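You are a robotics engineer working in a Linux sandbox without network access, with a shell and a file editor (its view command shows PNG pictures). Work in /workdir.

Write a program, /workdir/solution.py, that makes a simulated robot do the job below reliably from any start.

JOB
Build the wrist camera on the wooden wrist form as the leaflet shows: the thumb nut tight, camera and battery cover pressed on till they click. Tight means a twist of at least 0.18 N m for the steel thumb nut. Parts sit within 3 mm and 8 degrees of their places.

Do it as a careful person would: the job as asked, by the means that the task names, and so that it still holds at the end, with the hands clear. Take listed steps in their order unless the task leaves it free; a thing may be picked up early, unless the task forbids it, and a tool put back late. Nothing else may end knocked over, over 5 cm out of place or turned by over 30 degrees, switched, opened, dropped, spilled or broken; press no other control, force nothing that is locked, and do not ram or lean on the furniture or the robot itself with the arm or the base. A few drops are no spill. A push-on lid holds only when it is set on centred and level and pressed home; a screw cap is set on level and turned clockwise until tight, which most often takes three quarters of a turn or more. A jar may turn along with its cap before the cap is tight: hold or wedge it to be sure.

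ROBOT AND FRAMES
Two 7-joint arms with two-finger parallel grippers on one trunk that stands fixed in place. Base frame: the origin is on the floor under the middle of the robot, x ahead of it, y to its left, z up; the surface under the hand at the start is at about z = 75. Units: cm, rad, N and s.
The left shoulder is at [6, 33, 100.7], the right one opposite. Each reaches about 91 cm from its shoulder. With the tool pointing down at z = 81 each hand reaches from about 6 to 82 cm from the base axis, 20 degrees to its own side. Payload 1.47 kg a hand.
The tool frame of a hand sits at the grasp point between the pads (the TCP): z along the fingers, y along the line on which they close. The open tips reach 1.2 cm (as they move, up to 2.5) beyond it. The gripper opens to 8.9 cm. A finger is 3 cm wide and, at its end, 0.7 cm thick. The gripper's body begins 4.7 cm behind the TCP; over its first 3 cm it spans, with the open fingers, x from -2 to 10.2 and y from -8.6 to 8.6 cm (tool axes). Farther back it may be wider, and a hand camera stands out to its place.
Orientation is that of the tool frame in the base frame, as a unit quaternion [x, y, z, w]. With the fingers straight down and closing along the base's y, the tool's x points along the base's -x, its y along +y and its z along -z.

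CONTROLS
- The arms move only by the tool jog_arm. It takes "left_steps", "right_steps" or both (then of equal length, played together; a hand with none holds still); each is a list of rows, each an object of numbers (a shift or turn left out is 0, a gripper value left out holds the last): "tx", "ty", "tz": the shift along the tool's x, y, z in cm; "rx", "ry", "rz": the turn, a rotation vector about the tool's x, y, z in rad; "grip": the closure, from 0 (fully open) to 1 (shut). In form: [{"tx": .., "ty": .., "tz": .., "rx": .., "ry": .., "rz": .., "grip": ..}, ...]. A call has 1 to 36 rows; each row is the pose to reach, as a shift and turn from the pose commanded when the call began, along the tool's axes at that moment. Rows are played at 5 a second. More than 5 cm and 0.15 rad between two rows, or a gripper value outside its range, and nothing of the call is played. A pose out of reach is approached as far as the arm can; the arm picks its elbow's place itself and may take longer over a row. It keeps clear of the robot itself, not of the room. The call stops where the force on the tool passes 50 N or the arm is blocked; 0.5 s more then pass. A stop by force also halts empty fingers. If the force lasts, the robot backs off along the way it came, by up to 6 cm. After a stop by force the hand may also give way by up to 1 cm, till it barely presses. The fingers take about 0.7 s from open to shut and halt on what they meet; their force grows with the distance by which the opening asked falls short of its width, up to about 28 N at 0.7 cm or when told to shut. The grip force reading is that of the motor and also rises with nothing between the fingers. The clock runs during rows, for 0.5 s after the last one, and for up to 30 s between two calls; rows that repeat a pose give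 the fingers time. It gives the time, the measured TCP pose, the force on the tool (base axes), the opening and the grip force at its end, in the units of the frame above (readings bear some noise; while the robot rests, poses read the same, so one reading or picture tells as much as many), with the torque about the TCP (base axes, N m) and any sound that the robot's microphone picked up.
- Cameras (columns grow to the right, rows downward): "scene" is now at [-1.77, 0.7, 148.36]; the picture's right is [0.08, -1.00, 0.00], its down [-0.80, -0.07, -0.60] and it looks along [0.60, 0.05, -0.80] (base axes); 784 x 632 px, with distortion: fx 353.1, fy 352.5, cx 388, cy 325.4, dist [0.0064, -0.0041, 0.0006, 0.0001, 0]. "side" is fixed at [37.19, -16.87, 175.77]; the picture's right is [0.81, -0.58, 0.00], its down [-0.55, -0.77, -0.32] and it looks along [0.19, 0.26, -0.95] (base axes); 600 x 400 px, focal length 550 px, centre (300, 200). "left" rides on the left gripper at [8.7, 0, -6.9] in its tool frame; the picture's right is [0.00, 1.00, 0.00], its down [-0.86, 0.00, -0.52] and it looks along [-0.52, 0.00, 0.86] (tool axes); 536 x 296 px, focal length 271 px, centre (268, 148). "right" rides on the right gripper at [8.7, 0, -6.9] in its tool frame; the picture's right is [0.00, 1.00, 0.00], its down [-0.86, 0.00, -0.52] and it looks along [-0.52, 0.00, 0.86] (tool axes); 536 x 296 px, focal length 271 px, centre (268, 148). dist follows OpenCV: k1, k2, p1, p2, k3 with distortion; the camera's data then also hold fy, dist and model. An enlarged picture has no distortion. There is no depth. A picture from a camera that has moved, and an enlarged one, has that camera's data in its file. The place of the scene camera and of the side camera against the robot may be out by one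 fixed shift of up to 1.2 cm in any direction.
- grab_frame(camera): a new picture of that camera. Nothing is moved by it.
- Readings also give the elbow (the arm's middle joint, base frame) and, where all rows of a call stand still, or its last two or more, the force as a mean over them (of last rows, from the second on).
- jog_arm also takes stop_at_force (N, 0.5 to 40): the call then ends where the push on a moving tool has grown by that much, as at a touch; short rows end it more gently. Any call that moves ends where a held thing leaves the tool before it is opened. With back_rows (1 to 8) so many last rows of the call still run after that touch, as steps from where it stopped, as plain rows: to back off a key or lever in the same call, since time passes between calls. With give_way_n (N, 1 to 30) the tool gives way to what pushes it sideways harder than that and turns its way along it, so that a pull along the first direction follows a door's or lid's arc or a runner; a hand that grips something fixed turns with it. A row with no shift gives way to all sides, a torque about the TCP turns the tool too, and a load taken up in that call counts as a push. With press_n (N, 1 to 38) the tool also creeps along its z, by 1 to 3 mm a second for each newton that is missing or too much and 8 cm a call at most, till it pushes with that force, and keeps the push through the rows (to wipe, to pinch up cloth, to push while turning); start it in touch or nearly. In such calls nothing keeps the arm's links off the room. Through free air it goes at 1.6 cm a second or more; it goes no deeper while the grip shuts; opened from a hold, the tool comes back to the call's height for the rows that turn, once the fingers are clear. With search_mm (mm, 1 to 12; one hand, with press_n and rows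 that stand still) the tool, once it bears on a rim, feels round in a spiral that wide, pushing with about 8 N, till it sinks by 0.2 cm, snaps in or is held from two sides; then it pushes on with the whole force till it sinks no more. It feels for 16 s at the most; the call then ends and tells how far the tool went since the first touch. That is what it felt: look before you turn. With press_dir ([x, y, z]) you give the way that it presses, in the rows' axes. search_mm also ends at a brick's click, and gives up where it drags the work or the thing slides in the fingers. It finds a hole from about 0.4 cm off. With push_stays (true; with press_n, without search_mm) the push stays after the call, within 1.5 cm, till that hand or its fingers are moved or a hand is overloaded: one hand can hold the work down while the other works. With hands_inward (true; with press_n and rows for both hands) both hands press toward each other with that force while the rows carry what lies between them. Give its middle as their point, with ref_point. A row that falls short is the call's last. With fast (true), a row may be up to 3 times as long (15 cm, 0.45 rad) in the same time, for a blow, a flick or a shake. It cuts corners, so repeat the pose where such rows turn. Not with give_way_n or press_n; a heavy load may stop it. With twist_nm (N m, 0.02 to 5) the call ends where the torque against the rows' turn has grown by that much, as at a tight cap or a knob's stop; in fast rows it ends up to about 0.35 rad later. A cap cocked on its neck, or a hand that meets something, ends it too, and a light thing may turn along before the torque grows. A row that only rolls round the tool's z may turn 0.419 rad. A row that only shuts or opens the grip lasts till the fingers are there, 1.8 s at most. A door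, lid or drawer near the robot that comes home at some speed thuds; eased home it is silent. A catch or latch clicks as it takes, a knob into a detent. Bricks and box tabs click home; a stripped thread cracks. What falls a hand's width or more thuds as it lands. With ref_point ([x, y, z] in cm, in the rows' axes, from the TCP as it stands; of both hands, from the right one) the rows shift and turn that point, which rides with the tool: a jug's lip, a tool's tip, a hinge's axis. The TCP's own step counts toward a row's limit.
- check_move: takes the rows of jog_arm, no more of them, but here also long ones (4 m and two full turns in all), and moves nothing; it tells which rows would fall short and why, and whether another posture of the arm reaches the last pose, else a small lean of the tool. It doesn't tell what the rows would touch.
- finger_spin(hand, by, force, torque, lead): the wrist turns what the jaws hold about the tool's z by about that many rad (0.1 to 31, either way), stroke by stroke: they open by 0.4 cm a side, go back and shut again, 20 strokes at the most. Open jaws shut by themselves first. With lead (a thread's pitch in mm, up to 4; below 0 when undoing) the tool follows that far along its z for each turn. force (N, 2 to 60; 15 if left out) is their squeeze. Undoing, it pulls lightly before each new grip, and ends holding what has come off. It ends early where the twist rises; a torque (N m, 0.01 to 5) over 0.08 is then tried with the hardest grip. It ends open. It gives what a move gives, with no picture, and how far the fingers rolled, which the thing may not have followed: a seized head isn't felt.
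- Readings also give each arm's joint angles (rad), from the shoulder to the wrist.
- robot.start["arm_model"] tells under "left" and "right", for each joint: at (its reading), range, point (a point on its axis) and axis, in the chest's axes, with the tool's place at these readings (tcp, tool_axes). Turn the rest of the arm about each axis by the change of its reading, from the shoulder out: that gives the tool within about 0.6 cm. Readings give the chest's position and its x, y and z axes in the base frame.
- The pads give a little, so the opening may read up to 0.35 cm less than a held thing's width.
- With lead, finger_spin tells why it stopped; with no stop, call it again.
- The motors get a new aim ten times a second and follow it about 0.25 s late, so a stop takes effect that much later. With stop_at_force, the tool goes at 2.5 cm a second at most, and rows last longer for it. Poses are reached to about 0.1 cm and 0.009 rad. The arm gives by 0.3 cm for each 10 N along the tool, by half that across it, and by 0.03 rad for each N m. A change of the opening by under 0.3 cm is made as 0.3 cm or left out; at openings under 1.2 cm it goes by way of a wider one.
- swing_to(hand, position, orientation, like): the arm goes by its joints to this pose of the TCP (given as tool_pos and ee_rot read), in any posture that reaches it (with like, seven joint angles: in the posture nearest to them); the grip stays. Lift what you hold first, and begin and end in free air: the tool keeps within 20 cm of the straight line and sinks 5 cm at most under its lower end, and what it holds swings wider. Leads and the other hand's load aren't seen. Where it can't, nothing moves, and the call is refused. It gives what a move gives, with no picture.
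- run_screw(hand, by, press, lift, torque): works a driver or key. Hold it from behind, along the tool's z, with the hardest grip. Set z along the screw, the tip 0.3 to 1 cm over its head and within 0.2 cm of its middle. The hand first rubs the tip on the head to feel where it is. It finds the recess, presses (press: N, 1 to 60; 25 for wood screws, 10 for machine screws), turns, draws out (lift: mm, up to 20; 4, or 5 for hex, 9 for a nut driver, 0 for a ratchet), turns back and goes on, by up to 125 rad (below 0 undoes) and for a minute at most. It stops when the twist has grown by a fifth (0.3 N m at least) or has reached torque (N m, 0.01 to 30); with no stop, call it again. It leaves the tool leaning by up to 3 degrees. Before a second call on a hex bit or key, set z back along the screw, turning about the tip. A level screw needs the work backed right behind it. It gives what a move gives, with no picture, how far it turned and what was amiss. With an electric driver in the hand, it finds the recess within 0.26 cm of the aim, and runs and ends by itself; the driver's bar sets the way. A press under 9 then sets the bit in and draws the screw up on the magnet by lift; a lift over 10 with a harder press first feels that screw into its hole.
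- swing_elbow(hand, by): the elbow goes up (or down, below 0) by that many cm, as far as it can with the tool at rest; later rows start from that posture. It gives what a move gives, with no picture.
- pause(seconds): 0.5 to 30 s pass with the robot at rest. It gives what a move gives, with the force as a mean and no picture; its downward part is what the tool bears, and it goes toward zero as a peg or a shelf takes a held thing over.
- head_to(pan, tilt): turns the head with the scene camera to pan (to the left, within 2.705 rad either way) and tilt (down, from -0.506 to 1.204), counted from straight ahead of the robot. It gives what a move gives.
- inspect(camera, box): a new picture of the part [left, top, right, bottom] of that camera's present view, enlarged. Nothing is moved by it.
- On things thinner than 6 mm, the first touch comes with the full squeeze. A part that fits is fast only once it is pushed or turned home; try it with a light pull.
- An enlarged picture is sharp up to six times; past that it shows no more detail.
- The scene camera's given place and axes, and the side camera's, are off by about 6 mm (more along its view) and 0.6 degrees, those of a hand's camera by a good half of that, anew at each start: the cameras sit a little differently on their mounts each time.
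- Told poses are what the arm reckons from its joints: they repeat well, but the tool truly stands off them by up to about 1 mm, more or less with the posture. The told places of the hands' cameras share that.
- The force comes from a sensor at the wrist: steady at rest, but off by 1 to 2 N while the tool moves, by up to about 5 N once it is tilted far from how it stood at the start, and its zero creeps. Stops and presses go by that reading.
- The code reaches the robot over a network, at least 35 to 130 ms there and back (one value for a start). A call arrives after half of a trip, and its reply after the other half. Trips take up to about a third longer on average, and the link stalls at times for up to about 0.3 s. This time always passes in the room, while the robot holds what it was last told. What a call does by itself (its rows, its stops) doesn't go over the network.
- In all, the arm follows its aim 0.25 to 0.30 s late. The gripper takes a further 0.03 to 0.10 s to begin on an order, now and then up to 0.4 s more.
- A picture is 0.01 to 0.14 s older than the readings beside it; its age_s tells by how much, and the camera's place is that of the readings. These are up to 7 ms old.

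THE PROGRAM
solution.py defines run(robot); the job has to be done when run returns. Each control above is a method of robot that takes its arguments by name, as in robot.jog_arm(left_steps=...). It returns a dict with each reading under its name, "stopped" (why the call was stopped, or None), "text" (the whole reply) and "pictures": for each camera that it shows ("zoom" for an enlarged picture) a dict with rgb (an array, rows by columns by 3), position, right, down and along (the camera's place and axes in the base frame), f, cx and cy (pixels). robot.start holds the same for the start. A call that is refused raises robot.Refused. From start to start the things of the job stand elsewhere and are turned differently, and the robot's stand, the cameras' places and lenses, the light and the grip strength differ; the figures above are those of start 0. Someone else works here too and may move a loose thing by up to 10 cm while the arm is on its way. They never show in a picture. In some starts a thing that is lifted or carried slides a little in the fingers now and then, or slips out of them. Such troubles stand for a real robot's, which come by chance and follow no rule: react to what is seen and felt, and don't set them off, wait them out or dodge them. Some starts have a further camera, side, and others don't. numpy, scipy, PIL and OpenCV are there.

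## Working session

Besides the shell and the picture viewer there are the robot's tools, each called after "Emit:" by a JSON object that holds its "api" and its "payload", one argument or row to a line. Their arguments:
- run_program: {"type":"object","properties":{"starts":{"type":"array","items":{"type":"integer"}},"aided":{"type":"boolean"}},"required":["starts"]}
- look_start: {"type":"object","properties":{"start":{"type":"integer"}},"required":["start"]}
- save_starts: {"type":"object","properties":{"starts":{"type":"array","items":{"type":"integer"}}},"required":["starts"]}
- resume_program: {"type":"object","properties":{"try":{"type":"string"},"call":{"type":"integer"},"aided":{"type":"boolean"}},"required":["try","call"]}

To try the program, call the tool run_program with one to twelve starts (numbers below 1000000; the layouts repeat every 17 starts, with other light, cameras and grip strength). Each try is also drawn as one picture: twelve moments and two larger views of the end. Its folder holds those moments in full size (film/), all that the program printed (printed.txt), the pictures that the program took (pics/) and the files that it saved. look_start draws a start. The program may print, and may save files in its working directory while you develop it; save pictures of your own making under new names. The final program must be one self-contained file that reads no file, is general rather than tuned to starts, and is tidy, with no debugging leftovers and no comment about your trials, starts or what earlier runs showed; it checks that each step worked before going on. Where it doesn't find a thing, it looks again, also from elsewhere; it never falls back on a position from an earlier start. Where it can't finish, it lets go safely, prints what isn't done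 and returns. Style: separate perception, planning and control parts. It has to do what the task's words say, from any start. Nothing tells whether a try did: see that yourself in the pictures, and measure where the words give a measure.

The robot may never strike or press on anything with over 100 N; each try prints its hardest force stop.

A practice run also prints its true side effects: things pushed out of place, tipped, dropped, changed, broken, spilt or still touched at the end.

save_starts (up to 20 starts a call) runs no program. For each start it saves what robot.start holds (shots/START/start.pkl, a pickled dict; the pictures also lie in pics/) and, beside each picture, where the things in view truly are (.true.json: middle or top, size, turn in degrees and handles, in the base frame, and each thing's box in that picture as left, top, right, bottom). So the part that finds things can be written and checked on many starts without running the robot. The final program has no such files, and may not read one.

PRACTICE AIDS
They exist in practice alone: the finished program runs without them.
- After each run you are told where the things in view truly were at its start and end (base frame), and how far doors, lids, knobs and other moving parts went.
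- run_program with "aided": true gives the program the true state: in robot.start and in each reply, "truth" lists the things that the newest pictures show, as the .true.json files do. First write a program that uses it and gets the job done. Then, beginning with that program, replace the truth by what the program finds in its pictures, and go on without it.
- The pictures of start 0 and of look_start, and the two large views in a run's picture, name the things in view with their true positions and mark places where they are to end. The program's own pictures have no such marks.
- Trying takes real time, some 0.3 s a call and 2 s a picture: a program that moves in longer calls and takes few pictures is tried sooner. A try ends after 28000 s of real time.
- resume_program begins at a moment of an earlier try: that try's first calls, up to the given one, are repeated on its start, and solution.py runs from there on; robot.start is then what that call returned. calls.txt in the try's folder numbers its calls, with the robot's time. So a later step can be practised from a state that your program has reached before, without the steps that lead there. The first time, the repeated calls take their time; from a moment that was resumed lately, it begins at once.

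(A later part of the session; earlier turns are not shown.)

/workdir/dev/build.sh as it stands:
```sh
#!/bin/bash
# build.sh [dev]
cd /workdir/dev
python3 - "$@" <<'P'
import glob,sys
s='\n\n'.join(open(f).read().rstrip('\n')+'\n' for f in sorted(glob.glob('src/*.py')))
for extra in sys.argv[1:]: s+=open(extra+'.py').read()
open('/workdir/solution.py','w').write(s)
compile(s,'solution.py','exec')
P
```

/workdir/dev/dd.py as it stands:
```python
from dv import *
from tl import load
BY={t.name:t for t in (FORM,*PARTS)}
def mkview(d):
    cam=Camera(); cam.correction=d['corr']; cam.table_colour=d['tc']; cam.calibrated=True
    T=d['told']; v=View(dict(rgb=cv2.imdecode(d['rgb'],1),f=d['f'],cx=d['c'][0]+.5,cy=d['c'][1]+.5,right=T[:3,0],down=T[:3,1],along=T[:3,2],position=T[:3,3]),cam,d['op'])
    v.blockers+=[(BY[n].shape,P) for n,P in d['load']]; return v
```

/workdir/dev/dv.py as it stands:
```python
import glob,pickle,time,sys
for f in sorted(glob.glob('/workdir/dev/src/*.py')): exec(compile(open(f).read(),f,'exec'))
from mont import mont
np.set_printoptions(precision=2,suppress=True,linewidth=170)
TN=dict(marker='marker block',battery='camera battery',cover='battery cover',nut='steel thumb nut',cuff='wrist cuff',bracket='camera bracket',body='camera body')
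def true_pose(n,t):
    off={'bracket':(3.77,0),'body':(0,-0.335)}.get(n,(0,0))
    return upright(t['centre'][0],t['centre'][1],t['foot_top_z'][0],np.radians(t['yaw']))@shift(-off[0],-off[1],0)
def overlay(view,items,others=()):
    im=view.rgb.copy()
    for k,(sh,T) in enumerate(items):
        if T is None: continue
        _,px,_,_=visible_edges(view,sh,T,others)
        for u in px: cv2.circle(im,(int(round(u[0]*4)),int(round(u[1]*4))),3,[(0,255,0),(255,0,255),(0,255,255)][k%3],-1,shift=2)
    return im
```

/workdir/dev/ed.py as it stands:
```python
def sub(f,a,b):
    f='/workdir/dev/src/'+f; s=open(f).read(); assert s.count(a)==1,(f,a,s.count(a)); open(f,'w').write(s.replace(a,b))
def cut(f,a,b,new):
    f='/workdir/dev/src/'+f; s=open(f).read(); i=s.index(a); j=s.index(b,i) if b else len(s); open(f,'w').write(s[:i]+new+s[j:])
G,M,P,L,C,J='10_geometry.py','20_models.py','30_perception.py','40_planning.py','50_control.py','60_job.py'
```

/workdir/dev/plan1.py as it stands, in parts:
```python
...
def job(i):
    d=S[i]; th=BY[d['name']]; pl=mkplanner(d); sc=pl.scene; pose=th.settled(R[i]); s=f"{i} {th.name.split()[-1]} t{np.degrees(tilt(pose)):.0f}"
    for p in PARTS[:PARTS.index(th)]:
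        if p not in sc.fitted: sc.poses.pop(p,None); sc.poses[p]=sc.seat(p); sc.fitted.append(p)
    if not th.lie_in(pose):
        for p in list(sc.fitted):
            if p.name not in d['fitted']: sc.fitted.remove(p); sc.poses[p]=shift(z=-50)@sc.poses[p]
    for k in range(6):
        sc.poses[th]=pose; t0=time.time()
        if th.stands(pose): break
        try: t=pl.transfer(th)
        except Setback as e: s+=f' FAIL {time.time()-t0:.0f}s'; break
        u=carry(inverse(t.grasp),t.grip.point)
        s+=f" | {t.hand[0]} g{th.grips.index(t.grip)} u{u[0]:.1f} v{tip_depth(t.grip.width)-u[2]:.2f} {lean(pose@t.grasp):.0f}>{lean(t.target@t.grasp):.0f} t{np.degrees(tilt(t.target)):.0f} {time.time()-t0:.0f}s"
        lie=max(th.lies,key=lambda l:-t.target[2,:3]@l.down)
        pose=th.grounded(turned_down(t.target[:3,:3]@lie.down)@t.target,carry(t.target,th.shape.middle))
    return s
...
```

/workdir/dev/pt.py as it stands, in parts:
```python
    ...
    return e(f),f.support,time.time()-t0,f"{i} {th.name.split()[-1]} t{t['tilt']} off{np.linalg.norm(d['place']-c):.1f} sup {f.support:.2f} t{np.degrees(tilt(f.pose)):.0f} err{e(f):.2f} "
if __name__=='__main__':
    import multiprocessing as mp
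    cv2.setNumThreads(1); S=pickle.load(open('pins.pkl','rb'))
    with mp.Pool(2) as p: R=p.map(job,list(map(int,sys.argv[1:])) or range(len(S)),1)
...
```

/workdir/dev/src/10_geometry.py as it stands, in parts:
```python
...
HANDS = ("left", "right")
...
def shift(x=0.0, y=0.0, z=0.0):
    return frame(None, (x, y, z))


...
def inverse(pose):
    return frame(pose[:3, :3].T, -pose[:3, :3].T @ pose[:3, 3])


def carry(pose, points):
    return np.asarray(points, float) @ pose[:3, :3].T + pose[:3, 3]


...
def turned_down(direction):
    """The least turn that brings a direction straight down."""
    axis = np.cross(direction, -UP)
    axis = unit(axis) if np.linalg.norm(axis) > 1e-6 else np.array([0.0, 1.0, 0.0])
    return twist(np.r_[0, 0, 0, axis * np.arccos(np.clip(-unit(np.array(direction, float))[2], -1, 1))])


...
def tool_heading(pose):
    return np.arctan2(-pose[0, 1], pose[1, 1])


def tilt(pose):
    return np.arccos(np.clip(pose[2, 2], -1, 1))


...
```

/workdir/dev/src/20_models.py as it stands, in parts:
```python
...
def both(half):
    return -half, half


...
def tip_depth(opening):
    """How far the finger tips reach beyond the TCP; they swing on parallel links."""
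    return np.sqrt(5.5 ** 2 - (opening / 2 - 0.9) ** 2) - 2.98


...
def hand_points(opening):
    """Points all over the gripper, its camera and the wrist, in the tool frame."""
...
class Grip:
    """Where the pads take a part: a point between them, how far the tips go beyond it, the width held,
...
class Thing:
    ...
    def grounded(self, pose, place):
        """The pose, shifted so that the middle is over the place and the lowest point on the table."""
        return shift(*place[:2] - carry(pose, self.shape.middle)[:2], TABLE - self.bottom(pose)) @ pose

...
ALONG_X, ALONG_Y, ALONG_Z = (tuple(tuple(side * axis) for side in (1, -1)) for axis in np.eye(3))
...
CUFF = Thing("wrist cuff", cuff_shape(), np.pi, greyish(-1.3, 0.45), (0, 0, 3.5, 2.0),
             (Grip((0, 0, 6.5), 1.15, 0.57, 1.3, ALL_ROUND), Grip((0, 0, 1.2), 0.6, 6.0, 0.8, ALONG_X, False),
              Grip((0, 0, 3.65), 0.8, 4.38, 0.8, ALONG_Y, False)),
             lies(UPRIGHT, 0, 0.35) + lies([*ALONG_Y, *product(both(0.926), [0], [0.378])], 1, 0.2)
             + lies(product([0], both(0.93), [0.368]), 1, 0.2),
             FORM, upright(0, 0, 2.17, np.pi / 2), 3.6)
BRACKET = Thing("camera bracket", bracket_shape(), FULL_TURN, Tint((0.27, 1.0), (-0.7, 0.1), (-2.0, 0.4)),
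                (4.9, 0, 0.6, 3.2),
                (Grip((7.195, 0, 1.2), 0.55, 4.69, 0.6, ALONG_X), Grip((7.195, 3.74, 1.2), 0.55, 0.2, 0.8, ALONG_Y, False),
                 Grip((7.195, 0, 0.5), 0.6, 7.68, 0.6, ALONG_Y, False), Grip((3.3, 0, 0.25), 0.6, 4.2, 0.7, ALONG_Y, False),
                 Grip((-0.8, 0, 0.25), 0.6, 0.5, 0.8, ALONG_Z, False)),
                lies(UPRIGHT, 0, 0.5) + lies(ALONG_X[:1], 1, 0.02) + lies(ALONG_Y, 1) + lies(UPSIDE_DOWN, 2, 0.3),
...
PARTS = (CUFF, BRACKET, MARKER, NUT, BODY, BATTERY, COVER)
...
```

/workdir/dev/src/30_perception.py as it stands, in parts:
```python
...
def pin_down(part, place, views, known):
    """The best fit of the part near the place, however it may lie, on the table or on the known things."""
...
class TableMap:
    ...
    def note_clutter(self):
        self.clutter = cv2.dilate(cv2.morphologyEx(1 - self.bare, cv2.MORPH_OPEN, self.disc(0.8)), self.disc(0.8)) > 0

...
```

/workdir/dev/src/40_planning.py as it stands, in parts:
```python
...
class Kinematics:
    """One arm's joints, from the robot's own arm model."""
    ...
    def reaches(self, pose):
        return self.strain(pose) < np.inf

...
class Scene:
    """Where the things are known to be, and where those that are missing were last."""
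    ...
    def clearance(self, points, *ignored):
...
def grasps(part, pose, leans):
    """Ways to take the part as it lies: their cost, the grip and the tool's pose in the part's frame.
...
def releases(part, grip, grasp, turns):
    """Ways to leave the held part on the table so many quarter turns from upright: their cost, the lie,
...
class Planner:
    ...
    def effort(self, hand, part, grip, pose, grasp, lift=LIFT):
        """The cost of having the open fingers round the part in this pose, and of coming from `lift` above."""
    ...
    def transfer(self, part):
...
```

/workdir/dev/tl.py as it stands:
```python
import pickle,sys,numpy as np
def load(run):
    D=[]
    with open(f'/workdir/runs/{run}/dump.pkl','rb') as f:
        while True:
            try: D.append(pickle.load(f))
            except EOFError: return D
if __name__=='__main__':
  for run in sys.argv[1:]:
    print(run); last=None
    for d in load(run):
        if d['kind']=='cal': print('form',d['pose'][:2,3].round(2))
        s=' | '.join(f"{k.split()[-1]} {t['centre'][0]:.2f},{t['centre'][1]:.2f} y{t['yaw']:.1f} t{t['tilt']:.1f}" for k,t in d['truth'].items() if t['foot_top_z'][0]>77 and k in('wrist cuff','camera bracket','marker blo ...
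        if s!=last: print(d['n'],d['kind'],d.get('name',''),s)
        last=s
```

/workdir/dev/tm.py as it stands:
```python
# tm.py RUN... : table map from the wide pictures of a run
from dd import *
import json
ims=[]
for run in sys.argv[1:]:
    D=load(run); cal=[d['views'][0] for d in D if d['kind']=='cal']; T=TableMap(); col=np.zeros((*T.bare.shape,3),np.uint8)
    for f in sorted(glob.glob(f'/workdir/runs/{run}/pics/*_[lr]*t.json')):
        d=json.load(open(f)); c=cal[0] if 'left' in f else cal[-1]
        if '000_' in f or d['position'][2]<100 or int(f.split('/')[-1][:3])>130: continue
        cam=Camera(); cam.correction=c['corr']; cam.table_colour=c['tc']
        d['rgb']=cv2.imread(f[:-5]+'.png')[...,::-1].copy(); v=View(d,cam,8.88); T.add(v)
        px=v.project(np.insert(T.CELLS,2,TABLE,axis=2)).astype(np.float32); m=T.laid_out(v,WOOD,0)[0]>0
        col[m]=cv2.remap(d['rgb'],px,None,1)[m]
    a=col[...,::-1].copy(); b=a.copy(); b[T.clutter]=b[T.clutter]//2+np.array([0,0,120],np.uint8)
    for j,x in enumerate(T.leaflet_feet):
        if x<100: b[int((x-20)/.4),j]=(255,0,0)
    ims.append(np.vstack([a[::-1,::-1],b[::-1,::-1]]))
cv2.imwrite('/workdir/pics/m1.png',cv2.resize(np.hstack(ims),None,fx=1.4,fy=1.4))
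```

```bash
cd /workdir/dev; export OMP_NUM_THREADS=1; cat > plan2.py <<'E'
from dd import *
S=pickle.load(open('pins.pkl','rb'))
def lean(T): return np.degrees(np.arctan2(T[2,0],-T[2,2]))
def job(a):
    i,n,feet=a; d=S[i]; th=BY[d['name']]; V=[mkview(v) for v in d['views']]; K={BY[k]:P for k,P in d['known'].items()}
    pose=pin_down(th,d['place'],V,K).pose
    st=pickle.load(open(f'/workdir/shots/{n}/start.pkl','rb')); sc=Scene(); sc.poses=K; sc.fitted=list(PARTS[:PARTS.index(th)])
    sc.table.bare[:]=1; sc.table.note_clutter(); sc.table.leaflet_feet[:]=feet; pl=Planner(sc,{h:Kinematics(st,h) for h in HANDS}); s=f'{i} {th.name}'
    for k in range(6):
        sc.poses[th]=pose; t0=time.time()
        try: t=pl.transfer(th)
        except Setback as e: s+=f' FAIL {time.time()-t0:.0f}s'; break
        u=carry(inverse(t.grasp),t.grip.point)
        s+=f" | {t.hand[0]} g{th.grips.index(t.grip)} u{u[0]:.1f} v{tip_depth(t.grip.width)-u[2]:.2f} {lean(pose@t.grasp):.0f}>{lean(t.target@t.grasp):.0f} t{np.degrees(tilt(t.target)):.0f} {time.time()-t0:.0f}s"
        if t.onto_seat: break
        lie=max(th.lies,key=lambda l:-t.target[2,:3]@l.down)
        pose=th.grounded(turned_down(t.target[:3,:3]@lie.down)@t.target,carry(t.target,th.shape.middle))
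    return s
if __name__=='__main__':
    import multiprocessing as mp
    cv2.setNumThreads(1)
    with mp.Pool(2) as p:
        for s in p.imap(job,[(47,3,81.5),(55,7,83),(42,10,78)]): print(s,flush=True)
E
python3 plan2.py; python3 tm.py 025_start7 >/dev/null; python3 - <<'E'
import sys; sys.argv=['x','025_start7']
exec(open('/workdir/dev/tm.py').read()); print(T.leaflet_feet[100:160:6])
E
```

```text
47 camera bracket | r g2 u0.0 v0.25 10>-16 t14 1s | r g0 u-0.0 v0.55 0>-0 t0 0s
55 camera bracket FAIL 1s
42 wrist cuff | l g0 u0.0 v0.45 -19>72 t20 0s | l g0 u-0.0 v1.15 0>0 t0 0s
[81.  81.4 81.8 82.2 82.2 82.6 83.  83.4 83.8 84.2]
```

```bash
cd /workdir/dev; export OMP_NUM_THREADS=1; cat > plan3.py <<'E'
from plan2 import *
d=S[55]; th=BRACKET; V=[mkview(v) for v in d['views']]; K={BY[k]:P for k,P in d['known'].items()}
pose=pin_down(th,d['place'],V,K).pose
st=pickle.load(open(f'/workdir/shots/7/start.pkl','rb')); sc=Scene(); sc.poses=K; sc.fitted=[CUFF]; K[th]=pose
sc.table.bare[:]=1; sc.table.note_clutter(); sc.table.leaflet_feet[:]=82.5; pl=Planner(sc,{h:Kinematics(st,h) for h in HANDS})
for cost,grip,grasp in grasps(th,pose,pl.LEANS):
    tool=pose@grasp; pts=carry(shift(z=.3)@tool,hand_points(grip.opening)); g=sc.clearance(pts,th)
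    r=[(pl.kinematics[h].reaches(tool),pl.kinematics[h].reaches(shift(z=4)@tool)) for h in HANDS]
    if any(x[0] for x in r) and g>-.6: print(th.grips.index(grip),f'{lean(tool):.0f} head{np.degrees(tool_heading(tool)):.0f}',tool[:3,3],r,f'gap {g:.2f}',[round(pl.effort(h,th,grip,pose,grasp),1) for h in HANDS],[len(list(releases(th,grip,grasp,t))) for t in range(3)])
E
python3 plan3.py | head -30
```

```text
0 19 head176 [77.77 -0.78 77.84] [(False, False), (np.True_, np.True_)] gap 1.21 [inf, inf] [0, 0, 1]
0 -19 head-4 [77.77 -0.78 77.84] [(False, False), (np.True_, np.True_)] gap -0.29 [inf, inf] [0, 0, 1]
0 29 head176 [78.2  -0.81 78.11] [(np.True_, np.True_), (np.True_, True)] gap 0.35 [inf, inf] [0, 0, 1]
0 43 head176 [77.57 -0.77 77.93] [(np.True_, np.True_), (True, True)] gap -0.23 [inf, inf] [0, 0, 3]
```

```bash
cd /workdir/dev; export OMP_NUM_THREADS=1; python3 - <<'E'
from ed import *
sub(M,'''                 Grip((-0.8, 0, 0.25), 0.6, 0.5, 0.8, ALONG_Z, False)),''','''                 Grip((-0.8, 0, 0.25), 0.6, 0.5, 0.8, ALONG_Z, False),
                 *(Grip((7.195, y, 0.85), 0.5, 4.69, 0.6, ALONG_X, False) for y in both(3.75))),''')
E
python3 plan2.py; ./build.sh trace mA xdrop
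```

```text
47 camera bracket | r g2 u0.0 v0.25 10>-16 t14 1s | r g0 u-0.0 v0.55 0>-0 t0 0s
55 camera bracket FAIL 1s
42 wrist cuff | l g0 u0.0 v0.45 -19>72 t20 0s | l g0 u-0.0 v1.15 0>0 t0 0s
```

Emit:
{"api": "run_program", "payload": {
  "starts": [3,7,10,13],
  "aided": true
}}

```text
start 3: the program ran to its end; ended at 2313 s after 943 calls; force stops 0; side effects: none; picture: runs/026_start3/film.png
truly, at the start (base frame, cm): wrist cuff middle [71.9, 6.1, 79.4], turned -178.0 degrees; camera bracket middle [77.5, 22.8, 75.8], turned 39.0 degrees; marker block middle [65.2, 21.5, 76.6], turned -171.0 degrees; camera battery middle [51.3, -14.7, 76.3], turned 160.0 degrees; steel thumb nut middle [55.3, -4.0, 75.7], turned -117.0 degrees; camera body middle [75.9, -11.7, 76.7], turned -108.0 degrees; battery cover middle [70.7, -24.6, 75.8], turned -146.0 degrees; memory stick middle [45.0, 55.9, 77.4], turned -90.0 degrees; heat sink middle [33.5, 65.0, 76.0], turned -84.0 degrees; cooler fan middle [33.5, 55.0, 75.6], turned -100.0 degrees; drive card middle [45.0, 52.3, 77.1], turned 0.0 degrees; card holder middle [45.0, 58.5, 76.0], turned -90.0 degrees; black thumb nut middle [55.0, 53.5, 75.7], turned 90.0 degrees; main board middle [36.5, 80.0, 77.5], turned -90.0 degrees; black thumb nut middle [60.5, 53.5, 75.7], turned 90.0 degrees; computer chassis middle [53.5, 80.0, 79.3], turned -90.0 degrees
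truly, at the end (base frame, cm): wrist cuff middle [63.5, -3.0, 81.6], turned 91.0 degrees; camera bracket middle [63.9, -6.7, 82.0], turned -86.0 degrees; marker block middle [63.6, -3.0, 83.3], turned -86.0 degrees; camera battery middle [51.3, -14.7, 76.3], turned 160.0 degrees; steel thumb nut middle [63.5, -3.0, 85.6], turned 48.0 degrees; camera body middle [75.9, -11.7, 76.7], turned -108.0 degrees; battery cover middle [70.7, -24.6, 75.8], turned -146.0 degrees; cooler fan middle [33.5, 55.0, 75.6], turned -100.0 degrees; drive card middle [45.0, 52.3, 77.1], turned 0.0 degrees; memory stick middle [45.0, 55.9, 77.4], turned -90.0 degrees; card holder middle [45.0, 58.5, 76.0], turned -90.0 degrees; heat sink middle [33.5, 65.0, 76.0], turned -84.0 degrees; black thumb nut middle [55.0, 53.5, 75.7], turned 90.0 degrees
Setback: the camera bracket slipped out of the fingers.
Setback: the marker block slipped out of the fingers.
Setback: dropped on purpose.
Setback: no hand can take the camera body where it lies.
Setback: no hand can take the camera body where it lies.
Setback: no hand can take the camera body where it lies.
Setback: no hand can take the camera body where it lies.
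Setback: no hand can take the camera body where it lies.
Setback: no hand can take the camera body where it lies.
Setback: no hand can take the camera body where it lies.
Setback: no hand can take the camera body where it lies.
Setback: no hand can take the camera body where it lies.
Setback: no hand can take the camera body where it lies.
Setback: no hand can take the camera body where it lies.
Setback: no hand can take the camera body where it lies.
Setback: no hand can take the camera body where it lies.
Setback: no hand can take the camera body where it lies.
Setback: no hand can take the camera body where it lies.
Setback: no hand can take the camera body where it lies.
Setback: no hand can take the camera body where it lies.
Setback: no hand can take the camera body where it lies.
Setback: no hand can take the camera body where it lies.
Setback: no hand can take the camera body where it lies.
Not fitted: camera body, battery, battery cover.

start 7: the program ran to its end; ended at 1420 s after 766 calls; force stops 0; side effects: none; picture: runs/026_start7/film.png
truly, at the start (base frame, cm): wrist cuff middle [52.0, -1.3, 79.4], turned -90.0 degrees; camera bracket middle [55.4, 13.1, 75.8], turned 160.0 degrees; marker block middle [66.1, 21.4, 76.6], turned 177.0 degrees; camera battery middle [59.4, -16.8, 76.3], turned -141.0 degrees; steel thumb nut middle [57.9, -1.2, 75.7], turned -30.0 degrees; camera body middle [75.5, 13.2, 76.7], turned -1.0 degrees; battery cover middle [58.7, -24.4, 75.8], turned 122.0 degrees; charging box lid middle [72.5, -39.5, 76.7], turned 0.0 degrees; charging box middle [67.0, -62.0, 79.1], turned -90.0 degrees
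truly, at the end (base frame, cm): wrist cuff middle [68.6, 1.9, 81.6], turned 90.0 degrees; camera bracket middle [68.6, -1.8, 82.0], turned -90.0 degrees; marker block middle [68.6, 2.0, 83.3], turned -90.0 degrees; camera battery middle [59.4, -16.8, 76.3], turned -141.0 degrees; steel thumb nut middle [68.6, 1.9, 86.2], turned 134.0 degrees; camera body middle [75.5, 13.2, 76.7], turned -1.0 degrees; battery cover middle [58.7, -24.4, 75.8], turned 122.0 degrees; cooler fan middle [38.5, 60.0, 75.6], turned -100.0 degrees; drive card middle [50.0, 57.3, 77.1], turned 0.0 degrees; memory stick middle [50.0, 60.9, 77.4], turned -90.0 degrees; card holder middle [50.0, 63.5, 76.0], turned -90.0 degrees; heat sink middle [38.5, 70.0, 76.0], turned -84.0 degrees
Setback: dropped on purpose.
Setback: the right arm was not able to follow.
Setback: the right arm was not able to follow.
Setback: the right arm was not able to follow.
Setback: the right arm was not able to follow.
Setback: the right arm was not able to follow.
Setback: the right arm was not able to follow.
Setback: dropped on purpose.
Setback: dropped on purpose.
Setback: the thumb nut slipped out of the fingers.
Setback: the hand has no room to turn the nut.
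Setback: the hand has no room to turn the nut.
Setback: the hand has no room to turn the nut.
Setback: the hand has no room to turn the nut.
Setback: the hand has no room to turn the nut.
Setback: the hand has no room to turn the nut.
Setback: the hand has no room to turn the nut.
Setback: the hand has no room to turn the nut.
Setback: the hand has no room to turn the nut.
Setback: the hand has no room to turn the nut.
Setback: the hand has no room to turn the nut.
Setback: the hand has no room to turn the nut.
Setback: the hand has no room to turn the nut.
Setback: the hand has no room to turn the nut.
Setback: the hand has no room to turn the nut.
Setback: the hand has no room to turn the nut.
Setback: the hand has no room to turn the nut.
Not fitted: thumb nut, camera body, battery, battery cover.

start 10: the program ran to its end; ended at 1133 s after 702 calls; force stops 0; side effects: none; picture: runs/026_start10/film.png
truly, at the start (base frame, cm): wrist cuff middle [50.7, 8.2, 79.4], turned -102.0 degrees; camera bracket middle [70.7, 17.1, 75.8], turned 96.0 degrees; marker block middle [49.1, 21.4, 76.6], turned -50.0 degrees; camera battery middle [66.2, -24.7, 76.3], turned -61.0 degrees; steel thumb nut middle [49.6, -24.9, 75.7], turned -71.0 degrees; camera body middle [46.8, -4.1, 76.7], turned -139.0 degrees; battery cover middle [64.0, -13.6, 75.8], turned -149.0 degrees; charging box lid middle [62.5, -39.5, 76.7], turned 0.0 degrees
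truly, at the end (base frame, cm): wrist cuff middle [58.5, 2.0, 81.6], turned 91.0 degrees; camera bracket middle [58.7, -1.8, 82.0], turned -88.0 degrees; marker block middle [58.6, 2.0, 83.3], turned -90.0 degrees; camera battery middle [58.9, -5.2, 84.6], turned 92.0 degrees; steel thumb nut middle [58.5, 2.0, 85.6], turned 83.0 degrees; camera body middle [58.5, -5.2, 83.4], turned -88.0 degrees; battery cover middle [58.9, -5.2, 85.7], turned -88.0 degrees; drive card middle [40.0, 57.3, 77.1], turned 0.0 degrees; cooler fan middle [28.5, 60.0, 75.6], turned -100.0 degrees; memory stick middle [40.0, 60.9, 77.4], turned -90.0 degrees; card holder middle [40.0, 63.5, 76.0], turned -90.0 degrees; black thumb nut middle [50.0, 58.5, 75.7], turned 90.0 degrees; heat sink middle [28.5, 70.0, 76.0], turned -84.0 degrees; charging box lid middle [62.5, -39.5, 76.7], turned 0.0 degrees; black thumb nut middle [55.5, 58.5, 75.7], turned 90.0 degrees
Setback: dropped on purpose.
Setback: dropped on purpose.
Setback: the marker block slipped out of the fingers.
Setback: dropped on purpose.
Setback: the battery cover slipped out of the fingers.
The wrist camera is built.

start 13: the program ran to its end; ended at 1790 s after 1024 calls; force stops 0; side effects: none; picture: runs/026_start13/film.png
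truly, at the start (base frame, cm): wrist cuff middle [68.3, 11.0, 79.4], turned 160.0 degrees; camera bracket middle [75.6, 33.8, 75.8], turned 112.0 degrees; marker block middle [42.8, 18.6, 76.6], turned -109.0 degrees; camera battery middle [56.4, 24.0, 76.3], turned -51.0 degrees; steel thumb nut middle [56.8, -4.4, 75.7], turned 76.0 degrees; camera body middle [44.0, -1.3, 76.7], turned -179.0 degrees; battery cover middle [51.6, -16.4, 75.8], turned 123.0 degrees; charging box lid middle [62.5, -29.5, 76.7], turned 0.0 degrees
truly, at the end (base frame, cm): wrist cuff middle [58.6, 12.0, 81.6], turned 91.0 degrees; camera bracket middle [58.5, 8.3, 82.0], turned -90.0 degrees; marker block middle [58.5, 12.0, 83.3], turned -90.0 degrees; camera battery middle [58.4, 4.9, 84.6], turned 90.0 degrees; steel thumb nut middle [58.6, 12.0, 85.6], turned 80.0 degrees; camera body middle [58.1, 4.8, 83.4], turned -91.0 degrees; battery cover middle [58.5, 4.8, 85.7], turned -91.0 degrees; charging box middle [57.0, -52.0, 79.1], turned -90.0 degrees; drive card middle [40.0, 67.3, 77.1], turned 0.0 degrees; cooler fan middle [28.5, 70.0, 75.6], turned -100.0 degrees; memory stick middle [40.0, 70.9, 77.4], turned -90.0 degrees; charging box lid middle [62.5, -29.5, 76.7], turned 0.0 degrees
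Setback: dropped on purpose.
Setback: dropped on purpose.
Setback: dropped on purpose.
Setback: the camera body slipped out of the fingers.
Setback: the camera body slipped out of the fingers.
Setback: the camera body slipped out of the fingers.
Setback: the camera body slipped out of the fingers.
Setback: the camera body slipped out of the fingers.
Setback: dropped on purpose.
The wrist camera is built.
```

```bash
cd /workdir/dev; cat > sm.sh <<'E'
#!/bin/bash
# sm.sh RUN... : compact summary
for r in "$@"; do echo "== $r"; grep -h "SETBACK\|end real\|Traceback\|FOUND\|set down\|DROPPED\|relay\|${X:-zzz}" ../runs/$r/log.txt | grep -v "dropped on purpose" | sed -E 's/ truth c.*yaw[-0-9.]+ (tilt[0-9.]+).*/ T:\1/; s/^\[ *([0-9]+) +[0-9.]+\]/\1/; s/held ov[0-9]+ //; s/\([^)]*\) sup/sup/; s/SETBACK in \w+/!!/; s/ real [0-9]+$//; s/(camera|wrist|thumb|battery) (b|c|n)/\2/g; s/  \[[-0-9. ]+\]//; s/\(([0-9]+)\.[0-9]+,(-?[0-9]+)\.[0-9]+,([0-9]+)\.[0-9]+ yaw[-0-9.]+ tilt([0-9]+)\.[0-9]\)/(\1,\2,\3 t\4)/; s/ out of the fingers//; s/ uv \[.*//; s/  T:tilt/ T/' | cut -c1-130 | paste -sd';' ; done
E
./sm.sh 026_start{3,7,10,13}
```

```text
== 026_start3
117 PICK bracket left 1 relay (57,18,75 t0) lean -10 > -10;136 set down bracket (57,18,75 t0) T0;157 !! the bracket slipped;184 FOUND bracket (56,7,75 t0) T0;240 !! the marker block slipped;266 FOUND marker block (65,21,75 t0) T0;325 DROPPED B nut T35;464 FOUND nut (63,-2,85 t35) T35;464 PICK nut left 0 relay (63,9,75 t0) lean -0 > -0;484 set down nut (62,9,75 t0) T0;617 !! no hand can take the body where it lies;635 FOUND body (76,-11,75 t0) T0;635 !! no hand can take the body where it lies;652 FOUND body (76,-11,75 t0) T0;652 !! no hand can take the body where it lies;669 FOUND body (76,-11,75 t0) T0;669 !! no hand can take the body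 where it lies;686 FOUND body (76,-11,75 t0) T0;686 !! no hand can take the body where it lies;703 FOUND body (76,-11,75 t0) T0;703 !! no hand can take the body where it lies;720 FOUND body (76,-11,75 t0) T0;720 !! no hand can take the body where it lies;737 FOUND body (76,-11,75 t0) T0;737 !! no hand can take the body where it lies;754 FOUND body (76,-11,75 t0) T0;754 !! no hand can take the body where it lies;771 FOUND body (76,-11,75 t0) T0;771 !! no hand can take the body where it lies;788 FOUND body (76,-11,75 t0) T0;788 !! no hand can take the body where it lies;805 FOUND body (76,-11,75 t0) T0;805 !! no hand can take the body where it lies;822 FOUND body (76,-11,75 t0) T0;822 !! no hand can take the body where it lies;839 FOUND body (76,-11,75 t0) T0;839 !! no hand can take the body where it lies;856 FOUND body (76,-11,75 t0) T0;856 !! no hand can take the body where it lies;873 FOUND body (76,-11,75 t0) T0;873 !! no hand can take the body where it lies;890 FOUND body (76,-11,75 t0) T0;890 !! no hand can take the body where it lies;907 FOUND body (76,-11,75 t0) T0;907 !! no hand can take the body where it lies;924 FOUND body (76,-11,75 t0) T0;924 !! no hand can take the body where it lies;941 FOUND body (76,-11,75 t0) T0;941 !! no hand can take the body where it lies;943 end real 1601 cuff T:tilt0
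== 026_start7
141 DROPPED B bracket T24;167 FOUND bracket (73,-2,78 t23) T24;167 PICK bracket right 0 relay (50,12,75 t0) lean -29 > -28;170 !! the right arm was not able to follow;170 PICK bracket right 0 relay (50,12,75 t0) lean 29 > 28;173 !! the right arm was not able to follow;173 PICK bracket right 0 relay (50,12,75 t0) lean -29 > -28;176 !! the right arm was not able to follow;176 PICK bracket right 0 relay (50,12,75 t0) lean 29 > 28;179 !! the right arm was not able to follow;179 PICK bracket right 0 relay (50,12,75 t0) lean -29 > -28;182 !! the right arm was not able to follow;182 PICK bracket right 0 relay (50,12,75 t0) lean 29 > 28;185 !! the right arm was not able to follow;185 PICK bracket left 2 relay (50,12,77 t14) lean 29 > 38;206 set down bracket None T0;230 FOUND bracket (49,11,75 t0) T0;291 DROPPED B marker block T90;356 FOUND marker block (53,31,77 t90) T90;356 PICK marker block left 0 relay (53,24,75 t10) lean -29 > 51;374 set down marker block None T180;398 FOUND marker block (54,23,75 t0) T180;457 DROPPED A nut T180;481 FOUND nut (60,27,76 t180) T180;481 PICK nut left 0 relay (59,23,76 t106) lean 0 > 74;500 set down nut None T90;524 FOUND nut (59,23,76 t90) T90;524 PICK nut left 0 relay (60,24,75 t0) lean -19 > 71;534 !! the nut slipped;559 FOUND nut (57,21,75 t0) T0;586 !! the hand has no room to turn the nut;597 !! the hand has no room to turn the nut;608 !! the hand has no room to turn the nut;619 !! the hand has no room to turn the nut;630 !! the hand has no room to turn the nut;641 !! the hand has no room to turn the nut;652 !! the hand has no room to turn the nut;663 !! the hand has no room to turn the nut;674 !! the hand has no room to turn the nut;685 !! the hand has no room to turn the nut;696 !! the hand has no room to turn the nut;707 !!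 the hand has no room to turn the nut;718 !! the hand has no room to turn the nut;729 !! the hand has no room to turn the nut;740 !! the hand has no room to turn the nut;751 !! the hand has no room to turn the nut;762 !! the hand has no room to turn the nut;766 end real 1061 cuff T:tilt0
== 026_start10
110 DROPPED B cuff T90;136 FOUND cuff (54,17,77 t90) T90;136 PICK cuff left 0 relay (42,12,75 t0) lean -19 > 71;154 set down cuff (41,11,75 t0) T0;211 DROPPED B bracket T0;238 FOUND bracket (58,1,81 t0) seated [58.683 -1.849 81.97 ] T0;274 !! the marker block slipped;299 FOUND marker block (49,21,75 t0) T0;501 DROPPED B body T11;527 FOUND body (58,-5,82 t10) T11;527 PICK body left 0 relay (45,-5,75 t0) lean -0 > -11;546 set down body (45,-5,75 t0) T0;639 !! the cover slipped;665 FOUND cover (45,2,75 t0) T0;702 end real 743 cuff T:tilt0
== 026_start13
95 DROPPED B cuff T23;121 FOUND cuff (57,12,78 t23) T23;121 PICK cuff left 0 relay (36,9,75 t0) lean 0 > -6;138 set down cuff (36,8,75 t0) T0;195 DROPPED B bracket T50;221 FOUND bracket (60,3,82 t49) T50;221 PICK bracket right 2 relay (32,9,77 t14) lean 10 > -26;242 set down bracket None T0;267 FOUND bracket (31,9,75 t0) T0;493 DROPPED B body T11;520 FOUND body (58,7,82 t11) T11;520 PICK body left 1 relay (44,6,75 t0) lean 10 > -1;539 set down body (44,6,75 t0) T0;561 !! the body slipped;587 FOUND body (46,5,75 t0) T0;610 !! the body slipped;636 FOUND body (36,13,77 t90) T90;636 PICK body left 1 relay (36,12,75 t10) lean -29 > 51;655 set down body None T0;679 FOUND body (35,12,75 t0) T0;698 !! the body slipped;724 FOUND body (35,12,75 t0) T0;747 !! the body slipped;772 FOUND body (47,8,75 t0) T0;795 !! the body slipped;821 FOUND body (44,14,75 t0) T0;915 DROPPED B cover T90;942 FOUND cover (59,7,83 t89) T90;942 PICK cover left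 1 relay (59,-6,75 t15) lean 57 > -16;961 set down cover None T0;986 FOUND cover (60,-6,75 t0) T0;1024 end real 1345 cuff T:tilt0
```

```bash
cd /workdir/dev; ls; wc -l src/*.py; cat build.sh
```

```text
b1.pkl
b1.py
b2.pkl
b2.py
body.pkl
build.sh
bundle.py
cross.py
dd.py
ds.py
dv.py
e1.py
e10.py
e2.py
e3.py
e4.py
e5.py
e6.py
e7.py
e8.py
e9.py
ed.py
fitlib.py
fp.py
hunt.pkl
hunt.py
hunt2.py
kin.py
lg.py
mA.py
mB.py
mkbody.py
mkset.py
mont.py
o1
o2
ovm.py
pins.pkl
plan1.py
plan2.py
plan3.py
pm.py
pmodels.py
pt.py
pv.py
rect.py
ring0.pkl
ring1.pkl
show.py
sm.sh
sol_013.py
sp.py
src
src_v13
src_v20
src_v22
src_v23
sup.py
sv
t1.py
t10.py
t11.py
t2.py
t20.py
t3.py
t4.py
t5.py
t6.py
t7.py
t8.py
t9.py
tc.py
tl.py
tm.py
trace.py
vote.py
x1.py
xbase.py
xdrop.py
y1.py
y2.py
   118 src/10_geometry.py
   447 src/20_models.py
   608 src/30_perception.py
   412 src/40_planning.py
   140 src/50_control.py
   456 src/60_job.py
  2181 total
#!/bin/bash
# build.sh [dev]
cd /workdir/dev
python3 - "$@" <<'P'
import glob,sys
s='\n\n'.join(open(f).read().rstrip('\n')+'\n' for f in sorted(glob.glob('src/*.py')))
for extra in sys.argv[1:]: s+=open(extra+'.py').read()
open('/workdir/solution.py','w').write(s)
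compile(s,'solution.py','exec')
P
```

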